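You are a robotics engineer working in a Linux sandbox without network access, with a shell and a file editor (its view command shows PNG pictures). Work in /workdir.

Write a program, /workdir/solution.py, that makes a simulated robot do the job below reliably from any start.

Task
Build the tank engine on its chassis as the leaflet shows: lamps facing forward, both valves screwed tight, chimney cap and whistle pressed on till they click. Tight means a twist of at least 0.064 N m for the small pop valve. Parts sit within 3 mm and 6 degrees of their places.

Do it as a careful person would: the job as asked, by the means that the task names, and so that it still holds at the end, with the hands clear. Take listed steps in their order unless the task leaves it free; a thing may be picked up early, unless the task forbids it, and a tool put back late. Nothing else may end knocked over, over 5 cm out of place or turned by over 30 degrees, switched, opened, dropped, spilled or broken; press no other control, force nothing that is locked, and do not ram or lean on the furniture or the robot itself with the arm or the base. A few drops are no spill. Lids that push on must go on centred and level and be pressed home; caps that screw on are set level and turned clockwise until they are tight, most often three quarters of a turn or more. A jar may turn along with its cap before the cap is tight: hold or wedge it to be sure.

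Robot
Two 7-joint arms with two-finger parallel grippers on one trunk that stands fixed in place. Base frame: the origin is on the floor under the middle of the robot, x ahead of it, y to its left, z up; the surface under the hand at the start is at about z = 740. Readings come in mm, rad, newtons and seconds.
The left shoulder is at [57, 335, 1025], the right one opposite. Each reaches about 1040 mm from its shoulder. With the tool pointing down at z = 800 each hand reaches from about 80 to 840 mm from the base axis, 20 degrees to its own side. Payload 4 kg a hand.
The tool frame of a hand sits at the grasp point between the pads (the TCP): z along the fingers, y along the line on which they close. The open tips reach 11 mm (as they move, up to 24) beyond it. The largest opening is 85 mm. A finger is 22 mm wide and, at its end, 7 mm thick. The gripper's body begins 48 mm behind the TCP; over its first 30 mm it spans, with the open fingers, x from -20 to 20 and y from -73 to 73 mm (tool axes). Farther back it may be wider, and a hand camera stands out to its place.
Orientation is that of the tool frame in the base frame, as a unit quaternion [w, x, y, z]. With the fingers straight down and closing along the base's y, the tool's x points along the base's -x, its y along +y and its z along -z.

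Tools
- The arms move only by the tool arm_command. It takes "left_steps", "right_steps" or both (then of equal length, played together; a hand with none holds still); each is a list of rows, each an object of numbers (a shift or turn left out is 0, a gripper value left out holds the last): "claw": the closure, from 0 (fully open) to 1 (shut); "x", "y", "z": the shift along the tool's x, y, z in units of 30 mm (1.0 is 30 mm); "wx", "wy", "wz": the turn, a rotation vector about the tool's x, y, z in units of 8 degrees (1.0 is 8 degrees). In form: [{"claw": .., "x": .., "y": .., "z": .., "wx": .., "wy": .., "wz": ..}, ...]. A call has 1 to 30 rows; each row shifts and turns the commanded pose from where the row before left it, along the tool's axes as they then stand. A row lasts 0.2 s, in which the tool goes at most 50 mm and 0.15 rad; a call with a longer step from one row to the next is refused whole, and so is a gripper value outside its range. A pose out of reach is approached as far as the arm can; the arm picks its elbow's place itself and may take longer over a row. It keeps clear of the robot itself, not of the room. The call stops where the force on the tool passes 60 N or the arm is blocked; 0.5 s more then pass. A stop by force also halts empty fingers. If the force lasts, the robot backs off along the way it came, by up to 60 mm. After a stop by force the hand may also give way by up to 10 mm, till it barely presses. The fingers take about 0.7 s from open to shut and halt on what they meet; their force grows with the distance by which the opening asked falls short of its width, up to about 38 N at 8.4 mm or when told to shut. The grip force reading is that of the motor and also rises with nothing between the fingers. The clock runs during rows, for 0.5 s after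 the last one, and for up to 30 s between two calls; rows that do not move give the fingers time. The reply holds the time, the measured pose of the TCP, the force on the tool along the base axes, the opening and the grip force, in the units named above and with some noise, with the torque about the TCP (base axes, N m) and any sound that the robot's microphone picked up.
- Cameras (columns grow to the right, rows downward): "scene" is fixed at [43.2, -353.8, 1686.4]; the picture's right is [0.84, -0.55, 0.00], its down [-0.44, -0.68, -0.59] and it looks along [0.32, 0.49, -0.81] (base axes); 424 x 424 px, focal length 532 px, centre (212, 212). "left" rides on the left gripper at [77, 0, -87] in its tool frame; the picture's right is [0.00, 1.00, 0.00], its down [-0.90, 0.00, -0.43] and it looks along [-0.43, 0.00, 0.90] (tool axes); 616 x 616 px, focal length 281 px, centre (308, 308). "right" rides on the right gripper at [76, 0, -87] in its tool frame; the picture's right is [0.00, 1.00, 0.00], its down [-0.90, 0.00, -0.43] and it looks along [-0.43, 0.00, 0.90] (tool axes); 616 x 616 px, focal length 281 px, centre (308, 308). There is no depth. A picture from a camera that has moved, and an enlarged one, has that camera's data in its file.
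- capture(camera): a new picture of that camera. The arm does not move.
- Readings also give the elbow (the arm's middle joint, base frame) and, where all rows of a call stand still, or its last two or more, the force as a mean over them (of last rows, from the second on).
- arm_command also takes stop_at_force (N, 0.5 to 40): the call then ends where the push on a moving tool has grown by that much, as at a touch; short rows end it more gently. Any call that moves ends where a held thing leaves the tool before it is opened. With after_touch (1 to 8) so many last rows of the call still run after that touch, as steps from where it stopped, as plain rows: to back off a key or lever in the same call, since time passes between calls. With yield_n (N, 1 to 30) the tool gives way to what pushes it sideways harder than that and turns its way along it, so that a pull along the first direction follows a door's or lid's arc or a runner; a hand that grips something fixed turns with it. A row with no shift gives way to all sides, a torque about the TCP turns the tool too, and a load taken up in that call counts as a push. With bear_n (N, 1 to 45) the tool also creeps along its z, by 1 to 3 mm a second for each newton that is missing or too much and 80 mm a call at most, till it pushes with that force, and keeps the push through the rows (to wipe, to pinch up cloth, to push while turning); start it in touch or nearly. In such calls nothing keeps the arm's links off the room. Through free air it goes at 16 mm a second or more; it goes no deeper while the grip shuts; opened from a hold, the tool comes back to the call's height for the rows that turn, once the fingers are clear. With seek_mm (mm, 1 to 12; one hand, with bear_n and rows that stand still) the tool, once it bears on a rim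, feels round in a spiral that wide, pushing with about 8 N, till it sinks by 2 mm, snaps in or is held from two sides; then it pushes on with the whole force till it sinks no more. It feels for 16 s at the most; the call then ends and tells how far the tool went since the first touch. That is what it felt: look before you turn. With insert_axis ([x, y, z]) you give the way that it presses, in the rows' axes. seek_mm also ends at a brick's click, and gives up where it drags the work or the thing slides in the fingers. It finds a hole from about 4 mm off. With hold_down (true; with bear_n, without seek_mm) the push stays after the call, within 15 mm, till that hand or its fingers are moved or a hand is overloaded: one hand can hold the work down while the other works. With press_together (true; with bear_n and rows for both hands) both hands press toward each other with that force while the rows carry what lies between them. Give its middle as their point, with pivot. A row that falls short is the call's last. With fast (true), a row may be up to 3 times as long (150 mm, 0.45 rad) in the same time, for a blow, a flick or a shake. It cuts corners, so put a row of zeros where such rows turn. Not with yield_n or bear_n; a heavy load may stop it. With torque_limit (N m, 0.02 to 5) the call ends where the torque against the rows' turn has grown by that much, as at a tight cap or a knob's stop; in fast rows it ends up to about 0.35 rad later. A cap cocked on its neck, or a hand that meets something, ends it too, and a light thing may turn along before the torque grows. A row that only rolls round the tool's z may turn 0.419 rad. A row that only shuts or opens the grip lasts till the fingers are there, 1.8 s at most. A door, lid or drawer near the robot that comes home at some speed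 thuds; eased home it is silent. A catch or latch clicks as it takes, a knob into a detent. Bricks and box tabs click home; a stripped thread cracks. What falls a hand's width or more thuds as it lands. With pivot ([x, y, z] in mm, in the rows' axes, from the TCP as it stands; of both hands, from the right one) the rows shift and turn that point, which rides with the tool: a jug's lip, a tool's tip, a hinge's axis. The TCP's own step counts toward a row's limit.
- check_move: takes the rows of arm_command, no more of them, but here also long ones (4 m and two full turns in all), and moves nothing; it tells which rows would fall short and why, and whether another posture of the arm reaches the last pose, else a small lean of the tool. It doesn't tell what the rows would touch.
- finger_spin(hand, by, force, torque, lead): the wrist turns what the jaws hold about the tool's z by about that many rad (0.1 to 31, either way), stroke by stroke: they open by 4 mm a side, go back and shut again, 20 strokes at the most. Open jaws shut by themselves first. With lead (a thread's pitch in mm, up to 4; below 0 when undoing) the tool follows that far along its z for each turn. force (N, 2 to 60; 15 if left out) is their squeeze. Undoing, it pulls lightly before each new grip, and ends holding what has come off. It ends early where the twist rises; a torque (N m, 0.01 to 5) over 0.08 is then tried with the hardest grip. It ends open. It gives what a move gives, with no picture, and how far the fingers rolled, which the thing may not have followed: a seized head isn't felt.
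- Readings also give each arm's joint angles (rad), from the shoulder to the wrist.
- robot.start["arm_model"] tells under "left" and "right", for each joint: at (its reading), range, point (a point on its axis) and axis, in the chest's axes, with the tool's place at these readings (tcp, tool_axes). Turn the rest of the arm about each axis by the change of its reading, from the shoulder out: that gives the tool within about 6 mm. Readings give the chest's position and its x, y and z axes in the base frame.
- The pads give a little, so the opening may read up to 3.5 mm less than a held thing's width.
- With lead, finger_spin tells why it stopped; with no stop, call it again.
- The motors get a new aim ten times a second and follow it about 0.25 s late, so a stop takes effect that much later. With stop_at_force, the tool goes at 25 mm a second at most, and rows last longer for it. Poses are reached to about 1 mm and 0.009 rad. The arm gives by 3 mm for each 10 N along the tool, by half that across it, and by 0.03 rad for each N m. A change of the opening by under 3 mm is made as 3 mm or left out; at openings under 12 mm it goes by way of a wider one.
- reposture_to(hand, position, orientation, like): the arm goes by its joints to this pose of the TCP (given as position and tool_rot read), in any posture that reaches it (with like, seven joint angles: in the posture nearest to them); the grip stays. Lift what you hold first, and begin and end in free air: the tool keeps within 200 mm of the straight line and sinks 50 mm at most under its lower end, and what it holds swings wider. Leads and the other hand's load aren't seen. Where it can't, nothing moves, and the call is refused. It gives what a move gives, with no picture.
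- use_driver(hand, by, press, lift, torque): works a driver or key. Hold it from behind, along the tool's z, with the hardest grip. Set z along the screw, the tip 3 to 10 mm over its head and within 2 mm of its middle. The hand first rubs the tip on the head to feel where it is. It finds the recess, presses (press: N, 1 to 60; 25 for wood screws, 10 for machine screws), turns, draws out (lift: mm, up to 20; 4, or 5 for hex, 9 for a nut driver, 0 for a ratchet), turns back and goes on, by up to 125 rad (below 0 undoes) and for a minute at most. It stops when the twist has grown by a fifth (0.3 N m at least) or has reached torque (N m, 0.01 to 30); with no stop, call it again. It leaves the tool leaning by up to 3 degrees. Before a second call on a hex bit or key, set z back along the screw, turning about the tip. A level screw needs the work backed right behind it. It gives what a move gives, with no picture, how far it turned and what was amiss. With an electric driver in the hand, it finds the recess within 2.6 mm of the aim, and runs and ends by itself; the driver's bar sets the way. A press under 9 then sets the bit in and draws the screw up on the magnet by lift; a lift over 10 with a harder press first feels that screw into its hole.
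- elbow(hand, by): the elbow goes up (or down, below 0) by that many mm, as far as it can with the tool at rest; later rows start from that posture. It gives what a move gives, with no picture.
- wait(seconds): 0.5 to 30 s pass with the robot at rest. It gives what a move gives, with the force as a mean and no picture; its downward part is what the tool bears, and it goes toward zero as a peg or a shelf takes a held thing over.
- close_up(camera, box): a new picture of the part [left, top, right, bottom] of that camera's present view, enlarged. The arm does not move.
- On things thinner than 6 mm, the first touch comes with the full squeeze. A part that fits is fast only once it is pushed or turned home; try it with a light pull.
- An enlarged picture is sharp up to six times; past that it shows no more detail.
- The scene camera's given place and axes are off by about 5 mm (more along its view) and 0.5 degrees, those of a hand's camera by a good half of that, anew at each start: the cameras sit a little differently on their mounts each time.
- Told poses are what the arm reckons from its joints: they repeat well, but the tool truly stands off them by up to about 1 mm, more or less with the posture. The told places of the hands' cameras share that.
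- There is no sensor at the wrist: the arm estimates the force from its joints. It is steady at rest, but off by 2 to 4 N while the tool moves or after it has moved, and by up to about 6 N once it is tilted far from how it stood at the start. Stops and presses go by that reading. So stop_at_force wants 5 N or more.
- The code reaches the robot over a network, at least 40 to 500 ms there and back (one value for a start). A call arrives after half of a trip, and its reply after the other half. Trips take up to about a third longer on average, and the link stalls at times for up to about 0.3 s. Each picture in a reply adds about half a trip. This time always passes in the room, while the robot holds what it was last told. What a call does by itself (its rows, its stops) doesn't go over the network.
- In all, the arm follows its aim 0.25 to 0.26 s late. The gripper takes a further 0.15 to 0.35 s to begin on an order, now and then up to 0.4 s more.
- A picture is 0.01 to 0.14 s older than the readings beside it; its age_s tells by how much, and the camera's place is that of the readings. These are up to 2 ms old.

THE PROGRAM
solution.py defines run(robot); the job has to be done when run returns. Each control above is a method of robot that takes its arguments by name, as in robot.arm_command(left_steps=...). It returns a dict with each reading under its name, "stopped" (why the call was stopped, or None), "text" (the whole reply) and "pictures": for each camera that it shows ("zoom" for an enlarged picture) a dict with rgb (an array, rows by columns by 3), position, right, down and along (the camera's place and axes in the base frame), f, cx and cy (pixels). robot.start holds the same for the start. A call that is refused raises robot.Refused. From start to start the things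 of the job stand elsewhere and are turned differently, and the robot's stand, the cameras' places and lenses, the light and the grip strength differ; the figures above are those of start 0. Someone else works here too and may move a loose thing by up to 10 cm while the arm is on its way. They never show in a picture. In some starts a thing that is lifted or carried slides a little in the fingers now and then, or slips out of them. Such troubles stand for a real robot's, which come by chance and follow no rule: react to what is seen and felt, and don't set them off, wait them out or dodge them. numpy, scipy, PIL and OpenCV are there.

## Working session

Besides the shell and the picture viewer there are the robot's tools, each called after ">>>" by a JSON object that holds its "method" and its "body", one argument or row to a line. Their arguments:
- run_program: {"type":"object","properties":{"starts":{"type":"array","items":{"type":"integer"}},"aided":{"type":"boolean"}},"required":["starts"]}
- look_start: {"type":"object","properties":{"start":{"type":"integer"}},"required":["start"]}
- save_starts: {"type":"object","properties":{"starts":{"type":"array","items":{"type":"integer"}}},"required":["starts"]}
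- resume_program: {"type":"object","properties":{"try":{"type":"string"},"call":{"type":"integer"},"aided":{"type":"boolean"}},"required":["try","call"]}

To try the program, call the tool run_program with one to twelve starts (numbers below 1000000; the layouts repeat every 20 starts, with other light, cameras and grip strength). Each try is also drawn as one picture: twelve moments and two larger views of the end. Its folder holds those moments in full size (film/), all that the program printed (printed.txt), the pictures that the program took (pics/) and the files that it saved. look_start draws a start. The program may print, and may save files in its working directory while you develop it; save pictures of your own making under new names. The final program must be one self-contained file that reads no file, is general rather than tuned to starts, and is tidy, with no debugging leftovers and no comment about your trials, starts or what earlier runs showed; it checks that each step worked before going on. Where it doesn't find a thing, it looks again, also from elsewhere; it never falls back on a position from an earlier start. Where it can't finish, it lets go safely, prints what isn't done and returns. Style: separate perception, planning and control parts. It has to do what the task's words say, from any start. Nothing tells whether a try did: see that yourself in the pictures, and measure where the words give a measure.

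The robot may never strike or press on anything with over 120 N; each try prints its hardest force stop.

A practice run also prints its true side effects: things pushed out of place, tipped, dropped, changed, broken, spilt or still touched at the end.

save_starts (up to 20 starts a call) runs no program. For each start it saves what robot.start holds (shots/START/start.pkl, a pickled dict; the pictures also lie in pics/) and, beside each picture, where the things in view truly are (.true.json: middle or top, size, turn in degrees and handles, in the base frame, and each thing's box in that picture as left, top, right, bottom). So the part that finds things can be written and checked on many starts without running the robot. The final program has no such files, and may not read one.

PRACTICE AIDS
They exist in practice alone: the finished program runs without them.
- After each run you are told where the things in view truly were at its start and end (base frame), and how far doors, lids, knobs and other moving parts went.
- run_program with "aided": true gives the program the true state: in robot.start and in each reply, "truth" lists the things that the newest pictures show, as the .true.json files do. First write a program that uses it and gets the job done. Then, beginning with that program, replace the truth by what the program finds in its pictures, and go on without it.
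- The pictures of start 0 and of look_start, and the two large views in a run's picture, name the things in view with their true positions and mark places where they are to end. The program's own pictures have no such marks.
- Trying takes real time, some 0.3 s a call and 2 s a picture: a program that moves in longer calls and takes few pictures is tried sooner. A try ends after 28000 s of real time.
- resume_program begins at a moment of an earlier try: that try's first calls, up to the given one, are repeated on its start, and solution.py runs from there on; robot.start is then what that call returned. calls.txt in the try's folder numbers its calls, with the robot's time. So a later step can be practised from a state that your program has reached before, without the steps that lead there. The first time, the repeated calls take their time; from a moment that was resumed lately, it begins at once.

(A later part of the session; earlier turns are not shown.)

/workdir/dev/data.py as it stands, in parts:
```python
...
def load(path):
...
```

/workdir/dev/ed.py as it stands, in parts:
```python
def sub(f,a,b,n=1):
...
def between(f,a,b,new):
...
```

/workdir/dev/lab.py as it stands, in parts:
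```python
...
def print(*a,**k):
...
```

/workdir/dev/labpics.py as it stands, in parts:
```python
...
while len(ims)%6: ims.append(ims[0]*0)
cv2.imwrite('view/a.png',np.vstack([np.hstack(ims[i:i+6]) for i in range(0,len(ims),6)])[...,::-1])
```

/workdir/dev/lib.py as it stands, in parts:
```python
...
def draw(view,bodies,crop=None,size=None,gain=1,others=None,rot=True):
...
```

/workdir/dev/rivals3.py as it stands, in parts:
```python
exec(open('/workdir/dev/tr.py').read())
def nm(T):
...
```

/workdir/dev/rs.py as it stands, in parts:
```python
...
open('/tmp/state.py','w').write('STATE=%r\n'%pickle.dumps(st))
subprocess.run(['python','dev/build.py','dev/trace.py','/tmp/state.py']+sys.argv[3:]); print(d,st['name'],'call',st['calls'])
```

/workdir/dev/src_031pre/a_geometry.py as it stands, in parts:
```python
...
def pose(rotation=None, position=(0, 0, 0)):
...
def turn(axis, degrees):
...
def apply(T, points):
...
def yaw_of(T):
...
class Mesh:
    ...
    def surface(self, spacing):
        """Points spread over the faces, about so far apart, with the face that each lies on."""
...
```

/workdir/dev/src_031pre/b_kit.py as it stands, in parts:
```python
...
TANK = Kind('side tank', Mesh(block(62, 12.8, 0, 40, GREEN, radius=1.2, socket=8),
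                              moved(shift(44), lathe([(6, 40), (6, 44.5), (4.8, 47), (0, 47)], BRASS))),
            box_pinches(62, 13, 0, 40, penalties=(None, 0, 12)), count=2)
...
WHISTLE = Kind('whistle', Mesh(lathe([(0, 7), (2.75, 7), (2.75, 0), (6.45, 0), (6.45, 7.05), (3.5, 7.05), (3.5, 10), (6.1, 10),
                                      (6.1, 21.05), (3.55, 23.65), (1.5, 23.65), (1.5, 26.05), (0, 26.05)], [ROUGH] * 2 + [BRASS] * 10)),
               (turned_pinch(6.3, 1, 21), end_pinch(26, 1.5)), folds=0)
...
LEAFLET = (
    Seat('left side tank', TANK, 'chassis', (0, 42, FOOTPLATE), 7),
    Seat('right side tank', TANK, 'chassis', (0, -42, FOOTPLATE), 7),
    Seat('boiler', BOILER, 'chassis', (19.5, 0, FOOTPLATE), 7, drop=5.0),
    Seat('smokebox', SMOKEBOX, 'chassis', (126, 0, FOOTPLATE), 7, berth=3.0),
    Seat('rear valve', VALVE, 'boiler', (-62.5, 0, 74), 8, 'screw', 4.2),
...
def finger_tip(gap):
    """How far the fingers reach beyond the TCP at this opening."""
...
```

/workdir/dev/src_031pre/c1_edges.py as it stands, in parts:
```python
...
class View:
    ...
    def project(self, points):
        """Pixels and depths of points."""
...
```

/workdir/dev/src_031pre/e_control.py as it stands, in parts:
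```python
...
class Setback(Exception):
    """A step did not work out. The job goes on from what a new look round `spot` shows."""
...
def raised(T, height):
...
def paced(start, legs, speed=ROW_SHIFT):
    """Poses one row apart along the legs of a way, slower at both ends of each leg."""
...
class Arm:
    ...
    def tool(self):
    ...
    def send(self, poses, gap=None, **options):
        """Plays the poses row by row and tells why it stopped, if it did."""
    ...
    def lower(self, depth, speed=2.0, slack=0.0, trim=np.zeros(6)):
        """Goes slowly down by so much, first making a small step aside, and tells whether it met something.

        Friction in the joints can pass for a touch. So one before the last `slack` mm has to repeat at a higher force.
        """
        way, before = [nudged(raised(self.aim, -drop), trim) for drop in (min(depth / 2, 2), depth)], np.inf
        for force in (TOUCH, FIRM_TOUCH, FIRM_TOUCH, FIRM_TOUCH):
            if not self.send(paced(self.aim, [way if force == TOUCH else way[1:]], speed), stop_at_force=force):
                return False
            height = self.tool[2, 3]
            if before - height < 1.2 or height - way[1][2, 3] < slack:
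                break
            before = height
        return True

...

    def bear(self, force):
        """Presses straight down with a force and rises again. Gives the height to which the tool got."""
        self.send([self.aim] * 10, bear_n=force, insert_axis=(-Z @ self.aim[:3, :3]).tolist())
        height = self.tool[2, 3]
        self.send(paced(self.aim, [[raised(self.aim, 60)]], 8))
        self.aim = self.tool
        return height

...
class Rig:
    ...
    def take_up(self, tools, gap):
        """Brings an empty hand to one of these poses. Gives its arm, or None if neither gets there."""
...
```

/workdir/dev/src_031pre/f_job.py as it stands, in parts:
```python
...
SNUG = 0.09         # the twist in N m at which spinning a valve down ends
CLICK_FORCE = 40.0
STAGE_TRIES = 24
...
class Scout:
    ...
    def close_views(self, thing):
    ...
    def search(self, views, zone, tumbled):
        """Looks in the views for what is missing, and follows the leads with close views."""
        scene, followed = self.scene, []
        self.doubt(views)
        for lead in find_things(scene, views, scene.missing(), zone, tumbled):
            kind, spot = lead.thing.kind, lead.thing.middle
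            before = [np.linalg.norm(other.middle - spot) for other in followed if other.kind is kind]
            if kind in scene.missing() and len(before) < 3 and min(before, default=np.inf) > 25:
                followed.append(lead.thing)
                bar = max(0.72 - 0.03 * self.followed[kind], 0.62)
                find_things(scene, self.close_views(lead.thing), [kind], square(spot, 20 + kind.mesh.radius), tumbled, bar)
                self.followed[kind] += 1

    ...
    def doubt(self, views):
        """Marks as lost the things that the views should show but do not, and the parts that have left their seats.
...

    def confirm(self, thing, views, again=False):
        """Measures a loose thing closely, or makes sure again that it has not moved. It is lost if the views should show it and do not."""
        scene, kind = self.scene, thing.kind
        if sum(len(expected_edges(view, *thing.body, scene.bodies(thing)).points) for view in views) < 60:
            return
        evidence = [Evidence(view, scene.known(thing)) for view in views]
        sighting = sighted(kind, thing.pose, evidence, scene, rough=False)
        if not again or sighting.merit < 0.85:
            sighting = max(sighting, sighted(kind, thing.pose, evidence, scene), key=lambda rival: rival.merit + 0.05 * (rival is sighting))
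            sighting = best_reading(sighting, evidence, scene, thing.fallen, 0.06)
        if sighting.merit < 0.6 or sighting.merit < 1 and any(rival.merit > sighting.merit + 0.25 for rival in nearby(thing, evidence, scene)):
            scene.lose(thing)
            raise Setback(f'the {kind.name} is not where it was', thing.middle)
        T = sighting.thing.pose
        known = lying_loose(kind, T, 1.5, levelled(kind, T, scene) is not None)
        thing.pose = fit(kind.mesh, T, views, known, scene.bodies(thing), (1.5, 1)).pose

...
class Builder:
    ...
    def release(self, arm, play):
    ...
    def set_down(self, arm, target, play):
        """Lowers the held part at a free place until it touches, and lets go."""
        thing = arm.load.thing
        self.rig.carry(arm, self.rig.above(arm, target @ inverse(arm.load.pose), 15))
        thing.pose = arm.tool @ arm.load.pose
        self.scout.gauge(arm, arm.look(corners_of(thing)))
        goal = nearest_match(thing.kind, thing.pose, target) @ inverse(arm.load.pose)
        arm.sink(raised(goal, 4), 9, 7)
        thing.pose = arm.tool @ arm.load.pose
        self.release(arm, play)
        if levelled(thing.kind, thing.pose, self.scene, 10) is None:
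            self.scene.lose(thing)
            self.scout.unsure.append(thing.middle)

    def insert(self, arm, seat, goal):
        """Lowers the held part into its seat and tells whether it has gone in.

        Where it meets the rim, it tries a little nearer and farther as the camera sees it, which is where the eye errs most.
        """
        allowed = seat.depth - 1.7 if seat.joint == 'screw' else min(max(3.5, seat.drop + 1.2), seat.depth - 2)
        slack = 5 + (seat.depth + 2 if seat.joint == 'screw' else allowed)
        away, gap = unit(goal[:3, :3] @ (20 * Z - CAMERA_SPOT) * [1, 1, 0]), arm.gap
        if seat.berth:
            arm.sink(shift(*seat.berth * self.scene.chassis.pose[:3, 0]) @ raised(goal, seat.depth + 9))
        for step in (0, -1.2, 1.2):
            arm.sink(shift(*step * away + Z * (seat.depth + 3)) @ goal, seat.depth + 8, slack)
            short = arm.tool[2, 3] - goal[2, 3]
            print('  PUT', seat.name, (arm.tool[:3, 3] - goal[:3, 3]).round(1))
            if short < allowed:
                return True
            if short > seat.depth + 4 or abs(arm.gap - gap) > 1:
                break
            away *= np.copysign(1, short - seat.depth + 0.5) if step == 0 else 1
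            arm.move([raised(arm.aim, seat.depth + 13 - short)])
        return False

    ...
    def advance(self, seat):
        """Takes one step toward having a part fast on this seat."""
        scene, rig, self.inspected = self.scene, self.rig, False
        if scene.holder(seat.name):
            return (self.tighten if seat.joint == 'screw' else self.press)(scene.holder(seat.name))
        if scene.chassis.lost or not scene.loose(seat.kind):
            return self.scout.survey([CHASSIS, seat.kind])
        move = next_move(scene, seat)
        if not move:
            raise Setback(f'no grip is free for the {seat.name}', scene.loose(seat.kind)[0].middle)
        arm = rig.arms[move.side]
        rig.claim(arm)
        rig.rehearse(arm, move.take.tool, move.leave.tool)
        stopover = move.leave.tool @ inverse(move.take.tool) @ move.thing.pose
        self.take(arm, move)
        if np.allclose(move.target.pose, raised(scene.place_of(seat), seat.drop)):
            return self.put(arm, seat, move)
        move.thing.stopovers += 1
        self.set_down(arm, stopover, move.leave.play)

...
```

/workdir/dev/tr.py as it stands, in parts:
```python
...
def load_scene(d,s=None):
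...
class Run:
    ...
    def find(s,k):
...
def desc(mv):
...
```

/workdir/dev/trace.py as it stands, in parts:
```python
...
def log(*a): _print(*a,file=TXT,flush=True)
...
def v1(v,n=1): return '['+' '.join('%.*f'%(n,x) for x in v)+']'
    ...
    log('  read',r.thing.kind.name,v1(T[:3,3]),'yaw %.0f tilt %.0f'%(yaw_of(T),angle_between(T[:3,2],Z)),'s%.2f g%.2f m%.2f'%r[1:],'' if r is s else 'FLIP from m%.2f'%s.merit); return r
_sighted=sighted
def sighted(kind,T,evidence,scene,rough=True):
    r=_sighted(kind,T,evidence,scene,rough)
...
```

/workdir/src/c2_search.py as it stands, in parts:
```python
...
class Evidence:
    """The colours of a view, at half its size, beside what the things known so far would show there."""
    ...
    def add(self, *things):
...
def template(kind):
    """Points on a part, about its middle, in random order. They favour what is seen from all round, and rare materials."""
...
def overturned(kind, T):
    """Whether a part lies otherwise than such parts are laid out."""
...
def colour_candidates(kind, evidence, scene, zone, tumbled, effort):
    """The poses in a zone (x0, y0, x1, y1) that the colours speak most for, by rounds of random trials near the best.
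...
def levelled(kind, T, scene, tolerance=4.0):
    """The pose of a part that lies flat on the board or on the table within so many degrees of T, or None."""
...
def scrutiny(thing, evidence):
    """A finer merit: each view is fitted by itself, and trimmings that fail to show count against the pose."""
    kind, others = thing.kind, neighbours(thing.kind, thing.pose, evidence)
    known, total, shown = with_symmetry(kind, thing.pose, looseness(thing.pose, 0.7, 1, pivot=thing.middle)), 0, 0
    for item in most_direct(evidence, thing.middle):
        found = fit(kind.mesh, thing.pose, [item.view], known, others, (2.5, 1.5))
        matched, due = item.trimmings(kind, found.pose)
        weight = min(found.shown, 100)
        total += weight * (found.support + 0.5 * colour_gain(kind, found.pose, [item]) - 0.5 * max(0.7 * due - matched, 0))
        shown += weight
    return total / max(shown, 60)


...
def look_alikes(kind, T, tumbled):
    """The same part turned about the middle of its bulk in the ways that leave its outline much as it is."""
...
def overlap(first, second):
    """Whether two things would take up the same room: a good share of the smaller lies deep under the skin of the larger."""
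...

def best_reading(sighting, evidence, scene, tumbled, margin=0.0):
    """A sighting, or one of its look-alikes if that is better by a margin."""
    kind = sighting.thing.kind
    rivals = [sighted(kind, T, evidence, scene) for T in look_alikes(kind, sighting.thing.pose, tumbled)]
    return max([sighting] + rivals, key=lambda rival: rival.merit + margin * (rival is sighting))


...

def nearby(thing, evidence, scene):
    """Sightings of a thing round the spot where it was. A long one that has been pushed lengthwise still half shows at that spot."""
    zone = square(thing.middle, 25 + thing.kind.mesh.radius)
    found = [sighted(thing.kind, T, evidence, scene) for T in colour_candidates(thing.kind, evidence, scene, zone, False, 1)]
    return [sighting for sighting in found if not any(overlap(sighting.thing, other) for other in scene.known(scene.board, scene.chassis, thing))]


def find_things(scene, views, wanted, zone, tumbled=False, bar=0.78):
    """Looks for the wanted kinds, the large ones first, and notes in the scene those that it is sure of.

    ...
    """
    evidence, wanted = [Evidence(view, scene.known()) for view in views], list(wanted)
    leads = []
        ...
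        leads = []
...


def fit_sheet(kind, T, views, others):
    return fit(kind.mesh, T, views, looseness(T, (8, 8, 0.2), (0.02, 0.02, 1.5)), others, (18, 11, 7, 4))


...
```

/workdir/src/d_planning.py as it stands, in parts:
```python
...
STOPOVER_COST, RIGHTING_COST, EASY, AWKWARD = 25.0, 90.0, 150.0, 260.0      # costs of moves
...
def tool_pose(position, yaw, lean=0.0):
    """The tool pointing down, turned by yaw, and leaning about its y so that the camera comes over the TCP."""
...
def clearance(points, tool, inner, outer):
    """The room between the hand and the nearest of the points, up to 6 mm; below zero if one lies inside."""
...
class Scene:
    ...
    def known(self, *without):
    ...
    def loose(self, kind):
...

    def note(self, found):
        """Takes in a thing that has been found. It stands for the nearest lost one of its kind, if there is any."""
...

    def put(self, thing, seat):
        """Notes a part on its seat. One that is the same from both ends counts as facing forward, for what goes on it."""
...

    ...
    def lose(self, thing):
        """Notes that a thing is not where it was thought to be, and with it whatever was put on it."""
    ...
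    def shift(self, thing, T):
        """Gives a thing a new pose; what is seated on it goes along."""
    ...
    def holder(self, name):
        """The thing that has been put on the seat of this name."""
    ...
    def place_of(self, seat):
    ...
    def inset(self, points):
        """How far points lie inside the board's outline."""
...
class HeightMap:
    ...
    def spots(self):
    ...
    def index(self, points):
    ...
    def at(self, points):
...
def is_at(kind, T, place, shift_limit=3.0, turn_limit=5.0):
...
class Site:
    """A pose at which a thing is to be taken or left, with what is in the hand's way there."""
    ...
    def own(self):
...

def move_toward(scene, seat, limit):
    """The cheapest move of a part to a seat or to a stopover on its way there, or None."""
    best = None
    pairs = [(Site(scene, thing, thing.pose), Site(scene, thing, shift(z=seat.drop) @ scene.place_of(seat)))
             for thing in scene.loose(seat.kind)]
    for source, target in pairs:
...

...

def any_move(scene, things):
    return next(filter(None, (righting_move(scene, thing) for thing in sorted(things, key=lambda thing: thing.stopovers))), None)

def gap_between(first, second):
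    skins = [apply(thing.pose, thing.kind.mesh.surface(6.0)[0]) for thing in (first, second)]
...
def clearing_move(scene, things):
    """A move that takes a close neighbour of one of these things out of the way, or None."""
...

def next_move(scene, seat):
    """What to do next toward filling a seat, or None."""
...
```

```bash
cd /workdir && nproc && cat > /tmp/e2.py <<'EOF'
exec(open('/workdir/dev/ed.py').read())
between('c2_search.py',"def best_reading(","def nearby(",'''def possible(thing, scene, terrain):
    """Whether a thing can be where it seems: on its seat, or else resting on something and in the room of nothing else."""
    corners = apply(thing.pose, thing.kind.mesh.corners)
    return bool(scene.seat_under(thing)) or (corners[:, 2] - terrain.at(corners)).min() < 12 \\
        and not any(overlap(thing, other) for other in scene.known(scene.board, scene.chassis))


def best_reading(sighting, evidence, scene, margin=0.0):
    """A sighting, or one of its look-alikes with the same side up if that is better by a margin."""
    kind = sighting.thing.kind
    rivals = [sighted(kind, T, evidence, scene) for T in look_alikes(kind, sighting.thing.pose, False)]
    return max([sighting] + rivals, key=lambda rival: rival.merit + margin * (rival is sighting))


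def closest_reading(sighting, evidence, scene):
    """Of a sighting and its look-alikes with any side up, the one that stands up best to scrutiny."""
    kind, score = sighting.thing.kind, scrutiny(sighting.thing, evidence)
    for _ in range(2):
        rivals = [sighted(kind, T, evidence, scene) for T in look_alikes(kind, sighting.thing.pose, True)]
        rivals = sorted(rivals, key=lambda rival: -rival.merit)[:6]
        scores = [scrutiny(rival.thing, evidence) for rival in rivals]
        if max(scores, default=0) <= score:
            break
        sighting, score = rivals[np.argmax(scores)], max(scores)
    return sighting._replace(merit=score - 0.15)


''')
between('c2_search.py',"    evidence, wanted = [Evidence(view, scene.known())","def fit_sheet(",'''    evidence, wanted, leads = [Evidence(view, scene.known()) for view in views], list(wanted), []
    for effort in (1, 3) if views else ():
        leads = []
        for kind in sorted(set(wanted), key=lambda kind: (-template(kind).area, kind.name)):
            lost, terrain = [thing for thing in scene.things if thing.kind is kind and thing.lost], scene.terrain()
            candidates = [thing.pose for thing in lost]
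            if any(thing.fallen for thing in lost):
                candidates += [scene.place_of(seat) for seat in scene.open_seats(kind)]
            for anyhow in {False, tumbled}:
                candidates += colour_candidates(kind, evidence, scene, zone, anyhow, effort)
            for sighting in sorted((sighted(kind, T, evidence, scene) for T in candidates), key=lambda sighting: -sighting.merit):
                if kind not in wanted or not possible(sighting.thing, scene, terrain):
                    continue
                if sighting.merit > bar - 0.25:
                    sighting = (closest_reading if tumbled else best_reading)(sighting, evidence, scene)
                if sighting.merit > bar:
                    wanted.remove(kind)
                    scene.note(sighting.thing)
                    for item in evidence:
                        item.add(sighting.thing)
                else:
                    leads.append(sighting)
    return sorted((lead for lead in leads if lead.thing.kind in wanted and lead.merit > 0.4), key=lambda lead: -lead.merit)


''')
between('d_planning.py',"    def note(self, found):","    def put(self",'''    def open_seats(self, kind):
        return [seat for seat in LEAFLET if seat.kind is kind and self.holder(seat.on) and not self.holder(seat.name)]

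    def seat_under(self, thing):
        """The open seat on which a loose thing stands, if any."""
        return next((seat for seat in self.open_seats(thing.kind) for up in (0, seat.drop)
                     if is_at(seat.kind, thing.pose, shift(z=up) @ self.place_of(seat))), None)

    def note(self, found):
        """Takes in a thing that has been found. It stands for the nearest lost one of its kind, if there is any."""
        lost = [thing for thing in self.things if thing.kind is found.kind and thing.lost]
        thing = min(lost, key=lambda thing: np.linalg.norm(thing.middle - found.middle), default=found)
        self.things += [] if lost else [found]
        self.shift(thing, found.pose)
        thing.lost, thing.fallen = False, thing.fallen or overturned(thing.kind, thing.pose)
        if self.seat_under(thing):
            self.put(thing, self.seat_under(thing))

    def settle(self):
        """Lets lost things that were last known in mid-air come down."""
        for thing in [thing for thing in self.things if thing.lost]:
            corners = apply(thing.pose, thing.kind.mesh.corners)
            thing.pose = shift(z=-max((corners[:, 2] - self.terrain().at(corners)).min(), 0)) @ thing.pose

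''')
sub('f_job.py',"sighting = best_reading(sighting, evidence, scene, thing.fallen, 0.06)","sighting = best_reading(sighting, evidence, scene, 0.06)")
sub('f_job.py',"""        scene, followed = self.scene, []
        self.doubt(views)
""","""        scene, followed = self.scene, []
        scene.settle()
        self.doubt(views)
""")
sub('f_job.py',"""    def confirm(self""",'''    def examine(self, thing):
        """Makes out from close views which way up and round a fallen part lies."""
        scene, kind = self.scene, thing.kind
        evidence = [Evidence(view, scene.known(thing)) for view in self.close_views(thing)]
        thing.fallen = False
        if evidence:
            sighting = closest_reading(sighted(kind, thing.pose, evidence, scene), evidence, scene)
            thing.pose = sighting.thing.pose if sighting.merit > 0.55 else thing.pose

    def confirm(self''')
EOF
python /tmp/e2.py && cat > dev/refind.py <<'EOF'
exec(open('/workdir/dev/tr.py').read())
def nm(T):
    u=T[2,:3]; i=abs(u).argmax(); return ('+' if u[i]>0 else '-')+'xyz'[i]+'%.0f'%np.degrees(np.arccos(min(1,abs(u[i]))))
_cr=closest_reading; SEEN=[]
def closest_reading(s,ev,sc):
    r=_cr(s,ev,sc); SEEN.append((r,r.support+.5*r.gain)); return r
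for name in sys.argv[1:]:
    r=Run(name)
    for k,f in enumerate(r.finds):
        if not f['tumbled'] or not f['wanted'] or not f['views']: continue
        sc,views,wanted,zone,tum=r.find(k); sc.settle(); before=set(sc.known()); t0=time.time(); SEEN.clear()
        old=[t for t in load_scene(f['after']).known() if t.kind in wanted and not any(u.kind is t.kind and np.linalg.norm(u.middle-t.middle)<.1 for u in before)]
        leads=find_things(sc,views,wanted,zone,tum,**f['k'])
        new=[t for t in sc.known() if t not in before]
        def d(t):
            m=[(s.merit,m) for s,m in SEEN if np.linalg.norm(s.thing.middle-t.middle)<1.5 and s.thing.kind is t.kind]
            return '%s %s%s'%(t,nm(t.pose),' SEAT' if t.seat else '')+(' M%.2f m%.2f'%max(m) if m else '')
        same=len(old)==len(new) and all(any(u.kind is t.kind and is_at(t.kind,t.pose,u.pose,4,12) for u in old) for t in new)
        print(name[:3]+name[9:],k,'n%d'%len(views),'bar%.2f'%f['k']['bar'],'NEW',[d(t) for t in new],'' if same else 'OLD %s'%['%s %s'%(t,nm(t.pose)) for t in old],'LEADS',[d(l.thing) for l in leads[:2]],'%.0fs'%(time.time()-t0),flush=True)
EOF
python - <<'EOF'
import pickle,glob
for d in sorted(glob.glob('/workdir/runs/02[6-9]*')+glob.glob('/workdir/runs/030*')):
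    try: t=pickle.load(open(d+'/trace.pkl','rb')); print(d[-13:],sum(f['tumbled'] and bool(f['wanted']) for f in t['finds']),end='; ')
    except Exception as e: print(d[-13:],'-',end='; ')
EOF
```

```text
2
s/026_start10 -; s/026_start11 0; s/026_start12 0; s/026_start13 1; ns/026_start6 0; ns/026_start7 2; ns/026_start8 0; ns/026_start9 1; s/027_start20 1; s/027_start30 6; s/027_start34 4; s/027_start35 7; s/027_start36 1; s/027_start37 1; s/027_start38 1; s/027_start39 1; s/028_start21 1; s/028_start22 1; s/028_start23 1; s/028_start24 0; s/028_start50 1; s/028_start54 0; s/028_start55 3; s/028_start56 0; /029_start100 4; /029_start101 16; /029_start102 8; /029_start103 2; ns/030_start0 0; /030_start205 20; /030_start207 25; /030_start208 13; 
```

```bash
cd /workdir && export OMP_NUM_THREADS=1 OPENBLAS_NUM_THREADS=1; (python dev/refind.py 029_start101 027_start30 027_start34 027_start35 029_start100 029_start102 029_start103 028_start55 > /tmp/rf1.txt 2>&1 &) ; timeout 575 python dev/refind.py 030_start205 030_start207 030_start208 > /tmp/rf2.txt 2>&1; cut -c1-230 /tmp/rf1.txt /tmp/rf2.txt
```

```text
029101 2 n3 bar0.78 NEW ['side tank[418. 450. 772.] +z0 M0.86 m1.06']  LEADS [] 6s
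029101 3 n3 bar0.78 NEW ['sandbox[518. 214. 761.] -x0 M0.91 m1.05']  LEADS [] 10s
029101 4 n12 bar0.78 NEW ['roof[ 492. -164.  763.] +z0 M0.81 m1.00', 'sandbox[ 407. -104.  760.] +z2 M0.94 m0.90'] OLD ['roof[ 492. -164.  763.] +z0', 'smokebox[ 390. -185.  777.] +x0', 'sandbox[ 407. -104.  760.] +z2'] LEADS ['sm
029101 5 n3 bar0.78 NEW ['valve[375.   0. 755.] -x0 M0.82 m0.66'] OLD [] LEADS [] 4s
029101 6 n3 bar0.72 NEW ['valve[376.   1. 757.] -x0 M1.15 m0.77']  LEADS [] 4s
029101 8 n3 bar0.78 NEW ['valve[601.  46. 765.] -x2 M0.90 m0.89']  LEADS [] 5s
029101 9 n3 bar0.78 NEW ['valve[605. 190. 755.] -x0 M0.88 m1.04']  LEADS [] 5s
029101 10 n3 bar0.78 NEW [] OLD ['filler lid[550. 160. 756.] +z0'] LEADS ['filler lid[550. 160. 756.] +z4 M0.76 m0.81', 'filler lid[550. 160. 755.] -z0 M0.75 m0.78'] 14s
029101 11 n3 bar0.78 NEW []  LEADS ['filler lid[507. 156. 868.] +z5 M0.72 m0.66', 'filler lid[507. 156. 868.] +z4 M0.72 m0.66'] 9s
029101 12 n2 bar0.78 NEW ['filler lid[506. 156. 868.] +z0 SEAT M0.78 m0.77'] OLD [] LEADS [] 3s
029101 13 n3 bar0.78 NEW []  LEADS ['filler lid[507. 156. 868.] +z5 M0.73 m0.68', 'filler lid[507. 156. 868.] +z2 M0.73 m0.68'] 9s
029101 14 n3 bar0.78 NEW []  LEADS ['filler lid[507. 156. 868.] +z3 M0.74 m0.74', 'filler lid[507. 156. 868.] +z2 M0.74 m0.74'] 9s
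029101 15 n2 bar0.78 NEW ['filler lid[506. 156. 868.] +z0 SEAT M0.80 m0.79'] OLD [] LEADS [] 4s
029101 16 n3 bar0.78 NEW []  LEADS ['filler lid[507. 156. 868.] +z4 M0.77 m0.62', 'filler lid[507. 156. 868.] +z4 M0.77 m0.62'] 13s
029101 17 n3 bar0.72 NEW ['filler lid[506. 156. 868.] +z0 SEAT M0.81 m0.78'] OLD [] LEADS [] 4s
029101 18 n3 bar0.78 NEW []  LEADS ['filler lid[507. 155. 868.] +z2 M0.72 m0.66', 'filler lid[507. 155. 868.] +z2 M0.72 m0.66'] 8s
02730 2 n3 bar0.78 NEW ['valve[289. 206. 756.] -y30 M1.06 m0.91']  LEADS [] 4s
02730 3 n3 bar0.78 NEW ['valve[290. 211. 757.] -x0 M1.03 m1.00']  LEADS [] 5s
02730 4 n3 bar0.78 NEW ['filler lid[371. 307. 756.] +z0 M0.99 m1.01']  LEADS [] 5s
02730 5 n3 bar0.78 NEW ['filler lid[371. 307. 756.] +z0 M1.04 m1.00']  LEADS [] 5s
02730 6 n3 bar0.78 NEW ['dome cover[ 382. -161.  762.] -x1 M1.03 m1.02']  LEADS [] 4s
02730 7 n3 bar0.78 NEW ['roof[400.  86. 764.] +z0 M0.80 m0.97'] OLD ['cab[365. 192. 866.] +z0', 'roof[366. 193. 917.] +z0', 'whistle[365. 172. 937.] +z1'] LEADS ['whistle[364. 161. 936.] -y49', 'cab[376. 216. 804.] +y0'] 30s
02734 2 n3 bar0.78 NEW ['dome cover[416. 126. 765.] -x1 M0.98 m0.87']  LEADS [] 4s
02734 3 n2 bar0.78 NEW ['bunker[663. 526. 774.] +z0 M0.99 m1.11']  LEADS [] 4s
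02734 4 n2 bar0.78 NEW ['cab[672. 404. 793.] +z0 M1.04 m1.01']  LEADS [] 5s
02734 5 n3 bar0.78 NEW [] OLD ['whistle[ 430. -139.  755.] -x3'] LEADS ['whistle[ 430. -139.  755.] -y23 M0.75 m0.80', 'whistle[ 430. -139.  755.] -x34 M0.75 m0.80'] 17s
02735 3 n3 bar0.78 NEW [] OLD ['roof[414. 292. 918.] +z0', 'whistle[414. 274. 934.] +z1'] LEADS ['roof[414. 292. 918.] +z0 M0.74 m0.82', 'roof[414. 294. 905.] -z4 M0.71 m0.77'] 57s
02735 4 n3 bar0.69 NEW [] OLD ['cab[421. 299. 821.] -x30'] LEADS ['cab[411. 316. 802.] -x10 M0.50 m0.64', 'cab[412. 281. 810.] -x13 M0.49 m0.65'] 28s
02735 5 n3 bar0.78 NEW []  LEADS ['cab[414. 293. 866.] -z2 M0.76 m0.78', 'cab[410. 308. 796.] -x23 M0.59 m0.60'] 27s
02735 6 n3 bar0.66 NEW ['cab[414. 293. 868.] -z1 M0.72 m0.67'] OLD ['cab[422. 270. 807.] -x22'] LEADS [] 6s
02735 7 n3 bar0.78 NEW []  LEADS ['cab[415. 294. 866.] -z1 M0.75 m0.73', 'cab[404. 292. 930.] +y1'] 25s
02735 8 n3 bar0.63 NEW ['cab[414. 293. 866.] +z0 SEAT'] OLD ['cab[413. 231. 801.] -x3'] LEADS [] 5s
02735 9 n3 bar0.72 NEW []  LEADS [] 3s
029100 2 n3 bar0.78 NEW ['valve[476.   8. 757.] +y30 M0.83 m0.97']  LEADS [] 4s
029100 3 n3 bar0.78 NEW ['roof[468. -46. 773.] +z32 M1.05 m1.06']  LEADS [] 6s
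029100 4 n3 bar0.78 NEW [] OLD ['lamp[402.  65. 834.] +z0'] LEADS ['lamp[402.  65. 834.] +z0 M0.70 m0.78', 'lamp[402.  65. 834.] +z1 M0.70 m0.78'] 18s
029100 5 n3 bar0.78 NEW ['sandbox[549. -76. 760.] -z0 M1.05 m1.14'] OLD ['sandbox[549. -77. 763.] +z15'] LEADS [] 5s
029102 4 n3 bar0.78 NEW [] OLD ['side tank[316. 434. 770.] +z9'] LEADS ['side tank[322. 384. 776.] +z10 M0.73 m0.77', 'side tank[320. 401. 772.] +z0 M0.75 m0.79'] 32s
029102 5 n3 bar0.78 NEW ['side tank[315. 442. 767.] +y2 M0.86 m0.73']  LEADS [] 29s
029102 6 n3 bar0.78 NEW []  LEADS ['cab[522. 380. 794.] +z0 M0.71 m0.71', 'cab[522. 380. 795.] +z1 M0.71 m0.71'] 40s
029102 7 n3 bar0.72 NEW ['cab[523. 378. 793.] +z0 M0.79 m0.68'] OLD [] LEADS [] 6s
029102 8 n3 bar0.72 NEW [] OLD ['side tank[473. 387. 762.] -y0'] LEADS ['side tank[471. 389. 750.] +y6 M0.62 m0.68', 'side tank[466. 387. 762.] -y0 M0.60 m0.76'] 33s
029102 9 n3 bar0.78 NEW ['coal[430. 516. 759.] +z0 M1.03 m0.85'] OLD ['cab[522. 379. 793.] +z1', 'coal[430. 516. 759.] +z0'] LEADS ['cab[522. 379. 793.] +z1 M0.76 m0.82', 'cab[522. 379. 793.] +z1 M0.76 m0.82'] 24s
030205 4 n3 bar0.78 NEW ['cab[ 471. -283.  791.] +z6 M0.90 m0.86']  LEADS [] 6s
030205 5 n3 bar0.78 NEW []  LEADS ['smokebox[ 602. -114.  792.] +z0 M0.69 m0.62', 'smokebox[ 602. -114.  792.] +z0 M0.69 m0.62'] 31s
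030205 6 n3 bar0.69 NEW ['chimney cap[ 517. -148.  761.] -x11 M0.86 m0.78']  LEADS [] 4s
030205 7 n2 bar0.72 NEW ['smokebox[ 601. -113.  792.] +z0 M0.84 m0.92']  LEADS [] 3s
030205 8 n3 bar0.78 NEW []  LEADS ['lamp[ 391. -185.  758.] -x12 M0.69 m0.74', 'lamp[ 457. -307.  750.] -x8'] 16s
030205 9 n3 bar0.72 NEW ['lamp[ 390. -185.  757.] -x0 M0.83 m0.73']  LEADS [] 5s
030205 10 n2 bar0.78 NEW ['filler lid[682. 313. 758.] -y5 M0.91 m0.99']  LEADS [] 7s
030205 11 n3 bar0.78 NEW []  LEADS ['sandbox[500. -93. 761.] -x7 M0.66 m0.68', 'sandbox[500. -93. 761.] -x8 M0.66 m0.68'] 55s
030205 12 n3 bar0.72 NEW ['sandbox[501. -93. 761.] -x0 M0.88 m0.78'] OLD ['sandbox[503. -97. 761.] -x0'] LEADS [] 6s
030205 13 n3 bar0.69 NEW ['smokebox[ 603. -114.  792.] +z0 M0.90 m0.92']  LEADS [] 6s
030205 14 n3 bar0.78 NEW ['whistle[ 492. -202.  755.] -x18 M0.78 m0.76'] OLD ['whistle[ 492. -202.  755.] -x0', 'lamp[633. -46. 761.] +z0'] LEADS ['lamp[633. -46. 761.] +z0 M0.74 m0.83', 'lamp[ 408. -306.  834.] -x22'] 36s
030205 15 n3 bar0.78 NEW ['dome cover[ 475. -108.  766.] -x11 M0.91 m0.89']  LEADS [] 4s
030205 16 n3 bar0.78 NEW ['smokebox[ 588. -193.  767.] -x0 M0.87 m0.68'] OLD [] LEADS ['roof[ 687. -235.  763.] +z3 M0.77 m0.60', 'roof[ 687. -235.  762.] +z0 M0.77 m0.60'] 41s
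030205 17 n2 bar0.72 NEW ['roof[ 688. -236.  764.] +z0 M0.87 m0.70'] OLD ['roof[ 686. -238.  763.] -z0'] LEADS [] 4s
030205 18 n3 bar0.66 NEW ['smokebox[ 589. -194.  767.] -x1 M0.99 m0.91'] OLD ['smokebox[ 589. -194.  778.] +x0'] LEADS [] 6s
030205 19 n2 bar0.78 NEW ['smokebox[ 590. -193.  768.] -x1 M0.95 m0.81', 'rack[659.  -1. 757.] -z28 M0.96 m0.77', 'chimney[698. -86. 762.] -x4 M0.90 m0.89'] OLD ['rack[658.  -1. 760.] +z33', 'chimney[698. -86. 762.] -x0'] LEADS []
030205 20 n3 bar0.63 NEW ['smokebox[ 589. -194.  767.] -x0 M1.01 m0.92']  LEADS [] 6s
030205 21 n2 bar0.78 NEW ['rack[660.   0. 754.] -z0 M0.92 m0.78', 'lamp[582. -78. 753.] -x11 M0.78 m0.88'] OLD ['rack[657.   0. 754.] +z11', 'lamp[585. -79. 754.] -x16'] LEADS [] 9s
030205 22 n3 bar0.78 NEW ['sandbox[ 417. -110.  763.] +z5 M0.85 m0.61'] OLD [] LEADS [] 10s
030205 23 n3 bar0.69 NEW ['sandbox[ 417. -111.  761.] +z0 M1.03 m0.76']  LEADS [] 6s
030207 3 n3 bar0.78 NEW []  LEADS ['smokebox[ 222. -274.  753.] -x5', 'smokebox[218. -20. 778.] -x46'] 28s
030207 4 n3 bar0.72 NEW []  LEADS ['smokebox[ 146. -208.  777.] -x24', 'smokebox[ 152. -351.  785.] +z14'] 12s
030207 5 n3 bar0.69 NEW []  LEADS ['smokebox[151.  45. 788.] -x50', 'smokebox[148. -94. 768.] -x0'] 18s
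030207 6 n2 bar0.66 NEW []  LEADS ['smokebox[ 141. -139.  764.] +z20 M0.52 m0.58', 'smokebox[ 142. -309.  763.] +z13 M0.49 m0.61'] 14s
030207 7 n12 bar0.78 NEW ['whistle[555. 268. 850.] -z6 M0.80 m0.85']  LEADS [] 22s
030207 8 n12 bar0.78 NEW ['rack[ 576. -233.  782.] -z33 M0.85 m0.99', 'whistle[559. 183. 856.] -z18 M0.85 m0.96'] OLD ['smokebox[306. -91. 873.] +z47', 'rack[ 559. -231.  786.] -z38', 'whistle[558. 184. 856.] -z15'] LEADS ['smokeb
030207 9 n3 bar0.78 NEW [] OLD ['rack[ 573. -267.  814.] +z22'] LEADS ['chimney cap[ 452. -114.  760.] -x0 M0.65 m0.66', 'chimney cap[ 452. -114.  760.] -x0 M0.65 m0.66'] 28s
030207 10 n3 bar0.72 NEW ['chimney cap[ 452. -114.  761.] -x0 M0.78 m0.88']  LEADS [] 3s
030207 11 n3 bar0.78 NEW ['filler lid[534. -86. 758.] -y40 M0.86 m0.81']  LEADS [] 3s
030207 12 n3 bar0.78 NEW [] OLD ['sandbox[685. 287. 751.] -x0'] LEADS ['sandbox[684. 288. 756.] +x38 M0.71 m0.64', 'sandbox[684. 288. 756.] -x38 M0.71 m0.64'] 55s
030207 13 n2 bar0.72 NEW []  LEADS ['whistle[709.  49. 752.] -z0 M0.51 m0.59', 'whistle[708.  57. 752.] +z0 M0.50 m0.59'] 3s
030207 14 n12 bar0.78 NEW [] OLD ['boiler[555. 205. 795.] +z1', 'smokebox[ 262. -110.  859.] -x41'] LEADS ['boiler[555. 206. 795.] +z0 M0.75 m0.78', 'boiler[555. 206. 795.] +z1 M0.75 m0.78'] 68s
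030207 15 n3 bar0.69 NEW []  LEADS [] 2s
```

```bash
cd /workdir && cat > /tmp/v1.py <<'EOF'
exec(open('/workdir/dev/tr.py').read())
r=Run('030_start207'); ims=[]
for k,kinds in ((7,['whistle']),(8,['whistle','rack'])):
    f=r.finds[k]; sc=load_scene(f['after']); _,views,*_=r.find(k)
    for t in sc.things:
        if t.kind.name in kinds and not t.lost:
            vs=sorted(views,key=lambda v:np.linalg.norm(v.project(t.middle)[0]-v.size/2))[:3]
            ims+=[draw(v,[t.body],crop=5 if t.kind is WHISTLE else 2,size=300,gain=1.3) for v in vs]
cv2.imwrite('view/a.png',np.vstack([np.hstack(ims[i:i+3]) for i in range(0,len(ims),3)])[...,::-1])
EOF
python /tmp/v1.py; cut -c1-200 /tmp/rf1.txt | tail -n +38;  tail -n 3 /tmp/rf2.txt | cut -c1-200
```

```text
029102 4 n3 bar0.78 NEW [] OLD ['side tank[316. 434. 770.] +z9'] LEADS ['side tank[322. 384. 776.] +z10 M0.73 m0.77', 'side tank[320. 401. 772.] +z0 M0.75 m0.79'] 32s
029102 5 n3 bar0.78 NEW ['side tank[315. 442. 767.] +y2 M0.86 m0.73']  LEADS [] 29s
029102 6 n3 bar0.78 NEW []  LEADS ['cab[522. 380. 794.] +z0 M0.71 m0.71', 'cab[522. 380. 795.] +z1 M0.71 m0.71'] 40s
029102 7 n3 bar0.72 NEW ['cab[523. 378. 793.] +z0 M0.79 m0.68'] OLD [] LEADS [] 6s
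029102 8 n3 bar0.72 NEW [] OLD ['side tank[473. 387. 762.] -y0'] LEADS ['side tank[471. 389. 750.] +y6 M0.62 m0.68', 'side tank[466. 387. 762.] -y0 M0.60 m0.76'] 33s
029102 9 n3 bar0.78 NEW ['coal[430. 516. 759.] +z0 M1.03 m0.85'] OLD ['cab[522. 379. 793.] +z1', 'coal[430. 516. 759.] +z0'] LEADS ['cab[522. 379. 793.] +z1 M0.76 m0.82', 'cab[522. 379. 793.] +z1 M0.7
030207 13 n2 bar0.72 NEW []  LEADS ['whistle[709.  49. 752.] -z0 M0.51 m0.59', 'whistle[708.  57. 752.] +z0 M0.50 m0.59'] 3s
030207 14 n12 bar0.78 NEW [] OLD ['boiler[555. 205. 795.] +z1', 'smokebox[ 262. -110.  859.] -x41'] LEADS ['boiler[555. 206. 795.] +z0 M0.75 m0.78', 'boiler[555. 206. 795.] +z1 M0.75 m0.78'] 68s
030207 15 n3 bar0.69 NEW []  LEADS [] 2s
```

View /workdir/view/a.png

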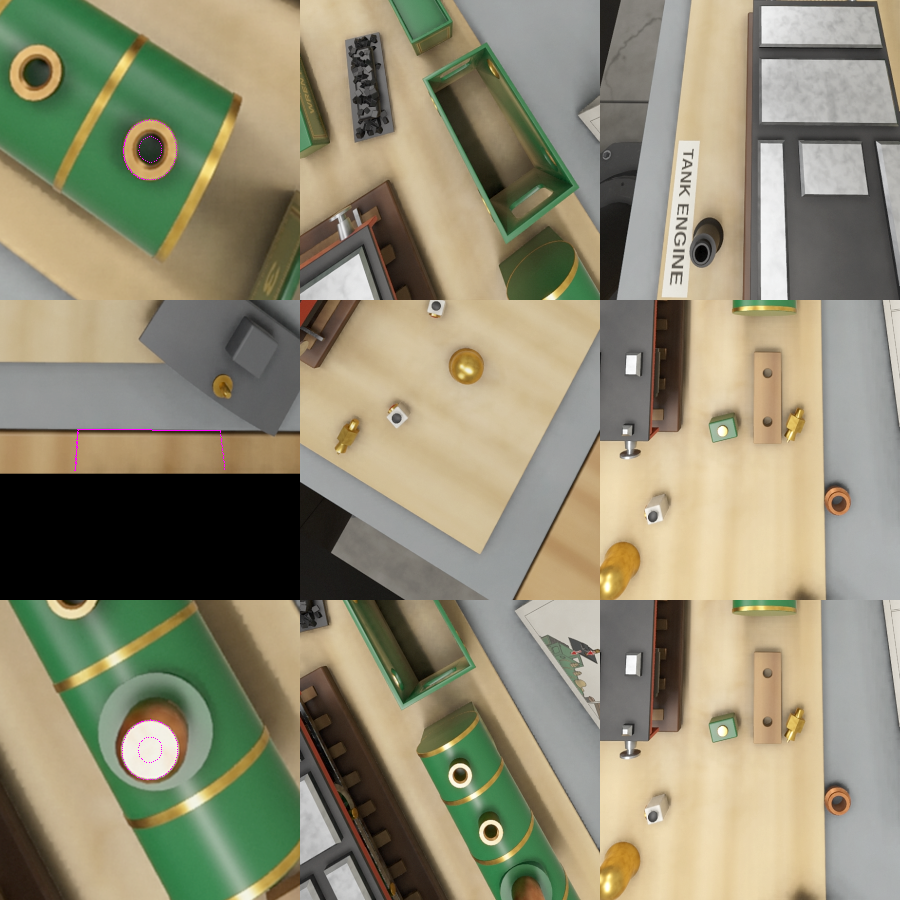

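```bash
cd /workdir && pkill -f refind.py; cat > /tmp/e3.py <<'EOF'
exec(open('/workdir/dev/ed.py').read())
sub('c2_search.py','''    """A finer merit: each view is fitted by itself, and trimmings that fail to show count against the pose."""''',
'''    """A finer merit: each view is fitted by itself, missing trimmings count against the pose, and one view is not enough."""''')
sub('c2_search.py',"    return total / max(shown, 60)","    return total / max(shown, 150) - 0.1")
between('c2_search.py',"def closest_reading(","def nearby(",'''def closest_reading(sighting, evidence, scene):
    """Of a sighting and its look-alikes with any side up, the one that stands up best to scrutiny."""
    kind, best = sighting.thing.kind, sighting._replace(merit=scrutiny(sighting.thing, evidence))
    for _ in range(0 if scene.seat_under(sighting.thing) else 2):
        rivals = [sighted(kind, T, evidence, scene) for T in look_alikes(kind, best.thing.pose, True)]
        rivals = [rival._replace(merit=scrutiny(rival.thing, evidence)) for rival in sorted(rivals, key=lambda rival: -rival.merit)[:6]]
        if all(rival.merit <= best.merit for rival in rivals):
            break
        best = max(rivals, key=lambda rival: rival.merit)
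    return best


''')
sub('d_planning.py',"def move_toward(scene, seat, limit):\n    \"\"\"The cheapest move of a part to a seat","def move_toward(scene, seat, things, limit):\n    \"\"\"The cheapest move of one of these parts to a seat")
sub('d_planning.py',"""    pairs = [(Site(scene, thing, thing.pose), Site(scene, thing, shift(z=seat.drop) @ scene.place_of(seat)))
             for thing in scene.loose(seat.kind)]""","""    pairs = [(Site(scene, thing, thing.pose), Site(scene, thing, shift(z=seat.drop) @ scene.place_of(seat))) for thing in things]""")
between('d_planning.py',"def next_move(",None,'''Drag = namedtuple('Drag', 'thing tools way')


def drag_clear(scene, thing):
    """How a thing can be drawn into the open under the shut fingertips, or None."""
    mesh, site, heights = thing.kind.mesh, Site(scene, thing, thing.pose), scene.heights(thing)
    points, faces = mesh.surface(6.0)
    skin = apply(thing.pose, points)
    free = (heights.cells < skin[:, 2].min() + 4) & (scene.inset(heights.spots()) > min(scene.inset(thing.middle) - 15, 0))
    room = np.minimum(cv2.distanceTransform(free.astype(np.uint8), cv2.DIST_L2, 5) * heights.CELL, 30) ** 0.5
    way = max((apply(turn(Z, angle), 40 * X) for angle in range(0, 360, 10)),
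              key=lambda way: sum(room[heights.index(skin + share * way)].mean() for share in (0.3, 0.6, 1)))
    tops = skin[mesh.normals[faces] @ thing.pose[2, :3] > 0.8]
    for spot in tops[np.argsort(np.linalg.norm((tops - thing.middle)[:, :2], axis=1))[:60]]:
        tools = [tool_pose(spot, yaw, lean) @ shift(z=-finger_tip(0)) for yaw in range(0, 360, 30) for lean in (-25, 0, 25)]
        tools = [tool for tool in tools if clearance(site.own[1], shift(z=7) @ tool, 0, 0) > 0
                 and all(clearance(site.others, shift(*share * way) @ tool, 0, 0) > 2.5 for share in (0, 0.5, 1))]
        if tools:
            return Drag(thing, tools, way)
    return None


def next_move(scene, seat):
    """What to do next toward filling a seat: a move, a drag or None. A part that has tumbled is stood up first."""
    things = sorted(scene.loose(seat.kind), key=lambda thing: thing.stopovers)
    tumbled = [thing for thing in things if overturned(thing.kind, thing.pose)]
    ready = [thing for thing in things if thing not in tumbled]

    def first(planner, parts):
        return next(filter(None, (planner(scene, thing) for thing in parts)), None)

    return move_toward(scene, seat, ready, EASY) or first(righting_move, tumbled) or move_toward(scene, seat, things, AWKWARD) \\
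        or first(righting_move, ready) or first(drag_clear, [thing for thing in things if thing.stopovers < 2]) \\
        or clearing_move(scene, things) or first(drag_clear, things)
''')
between('d_planning.py',"def any_move(","def gap_between(","")
between('e_control.py',"    def bear(self","        height = self.tool[2, 3]\n        self.send(paced(self.aim, [[raised(self.aim, 60)",'''    def bear(self, force, way=np.zeros(3)):
        """Presses straight down with a force, perhaps going some way across, and rises again. Gives the height to which the tool got."""
        poses = [shift(*share * way) @ self.aim for share in np.linspace(0, 1, 10)]
        self.send(poses, bear_n=force, insert_axis=(-Z @ self.aim[:3, :3]).tolist())
''')
sub('f_job.py',"""        self.release(arm, play)
        if levelled(""","""        thing.fallen |= overturned(thing.kind, arm.load.source)
        self.release(arm, play)
        if levelled(""")
sub('f_job.py',"""    def insert(self""",'''    def drag(self, thing, tools, way):
        """Sets the shut fingertips on a part that cannot be gripped where it lies, and draws it away."""
        thing.stopovers += 1
        arm = self.rig.take_up([raised(tool, 20) for tool in tools], 0)
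        if arm and arm.lower(26, slack=14):
            arm.bear(DRAG_FORCE, way)
            thing.pose = shift(*way) @ thing.pose
        self.scene.lose(thing)
        self.scout.unsure.append(thing.middle)

    def insert(self''')
sub('f_job.py',"CLICK_FORCE = 40.0","CLICK_FORCE, DRAG_FORCE = 40.0, 10.0")
sub('f_job.py',"""        move = next_move(scene, seat)
        if not move:
            raise Setback(f'no grip is free for the {seat.name}', scene.loose(seat.kind)[0].middle)
""","""        for thing in scene.loose(seat.kind):
            if thing.fallen:
                self.scout.examine(thing)
        move = next_move(scene, seat)
        if not move:
            thing.fallen = True
            raise Setback(f'no grip is free for the {seat.name}', thing.middle)
        if isinstance(move, Drag):
            return self.drag(*move)
""")
sub('dev/trace.py',"    if mv:\n","    if isinstance(mv,Drag): log('  plan DRAG',mv.thing.kind.name,v1(mv.tools[0][:3,3]),len(mv.tools),'way',v1(mv.way),'%.1fs'%(time.process_time()-t0))\n    elif mv:\n")
sub('dev/trace.py',"_sighted=sighted\n","""_closest=closest_reading
def closest_reading(s,*a):
    r=_closest(s,*a); T=r.thing.pose
    log('  READ',r.thing.kind.name,v1(r.thing.middle),'yaw %.0f up %s'%(yaw_of(T),v1(T[2,:3],2)),'s%.2f g%.2f M%.2f'%r[1:],'' if r.thing is s.thing else 'FLIP from '+v1(s.thing.pose[2,:3],1)); return r
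_sighted=sighted
""")
EOF
python /tmp/e3.py && cat dev/rs.py && cat > /tmp/t1.py <<'EOF'
exec(open('/workdir/dev/tr.py').read())
for name in ('029_start102','029_start103'):
    r=Run(name)
    for k,st in enumerate(r.states):
        sc=r.scene(k); seat=next(s for s in LEAFLET if s.name==st['name']); t0=time.time()
        if k<2: continue
        mv=next_move(sc,seat)
        print(name,k,st['calls'],seat.name,[(t,t.pose[2,:3].round(1)) for t in sc.loose(TANK)],'\n    ',mv and ('DRAG',mv.thing,mv.tools[0][:3,3],len(mv.tools),mv.way) if not isinstance(mv,Move) else desc(mv),'%.0fs'%(time.time()-t0))
EOF
python /tmp/t1.py
```

```text
# rs.py RUN k exp.py : build with the state k of a run embedded
import sys,glob,pickle,subprocess
d=sorted(glob.glob('/workdir/runs/%s*'%sys.argv[1]))[0]; st=pickle.load(open(d+'/trace.pkl','rb'))['states'][int(sys.argv[2])]
open('/tmp/state.py','w').write('STATE=%r\n'%pickle.dumps(st))
subprocess.run(['python','dev/build.py','dev/trace.py','/tmp/state.py']+sys.argv[3:]); print(d,st['name'],'call',st['calls'])
029_start102 2 161 left side tank [(side tank[409. 418. 773.], array([0., 0., 1.])), (side tank[315. 444. 769.], array([ 0.1,  1. , -0. ]))] 
     side tank[409. 418. 773.] left cost 20 w 26.0 take[4 yaw 177 lean 15 slant 50] leave[3 yaw 90 lean 15 slant 51] tip [20.3  0.  32.9] to [406. 200. 845.] 5s
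029_start102 3 204 left side tank [(side tank[473. 387. 762.], array([ 0., -1., -0.])), (side tank[315. 444. 769.], array([ 0.1,  1. , -0. ]))] 
     ('DRAG', side tank[473. 387. 762.], array([468.43, 381.21, 799.19]), 2, array([-13.68, -37.59,   0.  ])) 3s
029_start102 4 229 left side tank [(side tank[473. 387. 762.], array([ 0., -1., -0.])), (side tank[315. 444. 769.], array([ 0.1,  1. , -0. ]))] 
     ('DRAG', side tank[473. 387. 762.], array([465.64, 380.86, 796.9 ]), 1, array([-6.95, 39.39,  0.  ])) 2s
029_start102 5 250 left side tank [(side tank[473. 387. 762.], array([ 0., -1., -0.])), (side tank[315. 444. 769.], array([ 0.1,  1. , -0. ]))] 
     ('DRAG', side tank[473. 387. 762.], array([465.64, 380.86, 796.9 ]), 1, array([-6.95, 39.39,  0.  ])) 2s
029_start102 6 274 left side tank [(side tank[473. 387. 762.], array([ 0., -1., -0.])), (side tank[315. 444. 769.], array([ 0.1,  1. , -0. ]))] 
     ('DRAG', side tank[473. 387. 762.], array([466.18, 392.14, 796.87]), 2, array([-13.68,  37.59,   0.  ])) 2s
029_start102 7 296 left side tank [(side tank[473. 387. 762.], array([ 0., -1., -0.])), (side tank[315. 444. 769.], array([ 0.1,  1. , -0. ]))] 
     ('DRAG', side tank[473. 387. 762.], array([466.18, 392.14, 796.87]), 2, array([-13.68,  37.59,   0.  ])) 2s
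029_start102 8 315 left side tank [(side tank[466. 388. 762.], array([ 0.,  1., -0.])), (side tank[315. 444. 769.], array([ 0.1,  1. , -0. ]))] 
     ('DRAG', side tank[466. 388. 762.], array([462.54, 382.11, 799.29]), 2, array([-13.68,  37.59,   0.  ])) 2s
029_start103 2 125 right side tank [(side tank[391. 429. 770.], array([-0. ,  0.9,  0.5]))] 
     side tank[391. 429. 770.] left cost 77 w 40.0 take[31 yaw 42 lean 65 slant 38] leave[11 yaw -90 lean 30 slant 66] tip [25.2 14.5 20. ] to [426. 558. 811.] 11s
029_start103 3 154 right side tank [(side tank[391. 429. 770.], array([-0. ,  0.9,  0.5]))] 
     ('DRAG', side tank[391. 429. 770.], array([385.82, 426.16, 806.97]), 14, array([ 0., 40.,  0.])) 1s
029_start103 4 167 right side tank [(side tank[391. 429. 770.], array([-0. ,  0.9,  0.5]))] 
     ('DRAG', side tank[391. 429. 770.], array([385.82, 426.16, 806.97]), 14, array([ 0., 40.,  0.])) 1s
029_start103 5 181 right side tank [(side tank[391. 429. 770.], array([-0. ,  0.9,  0.5]))] 
     ('DRAG', side tank[391. 429. 770.], array([385.82, 426.16, 806.97]), 14, array([ 0., 40.,  0.])) 1s
029_start103 6 190 right side tank [(side tank[391. 429. 770.], array([-0. ,  0.9,  0.5]))] 
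     ('DRAG', side tank[391. 429. 770.], array([385.82, 426.16, 806.97]), 14, array([ 0., 40.,  0.])) 1s
029_start103 7 203 right side tank [(side tank[391. 429. 770.], array([-0. ,  0.9,  0.5]))] 
     ('DRAG', side tank[391. 429. 770.], array([385.82, 426.16, 806.97]), 14, array([ 0., 40.,  0.])) 1s
029_start103 8 212 right side tank [(side tank[391. 429. 770.], array([-0. ,  0.9,  0.5]))] 
     ('DRAG', side tank[391. 429. 770.], array([385.82, 426.16, 806.97]), 14, array([ 0., 40.,  0.])) 1s
029_start103 9 225 right side tank [(side tank[391. 429. 770.], array([-0. ,  0.9,  0.5]))] 
     ('DRAG', side tank[391. 429. 770.], array([385.82, 426.16, 806.97]), 14, array([ 0., 40.,  0.])) 1s
```

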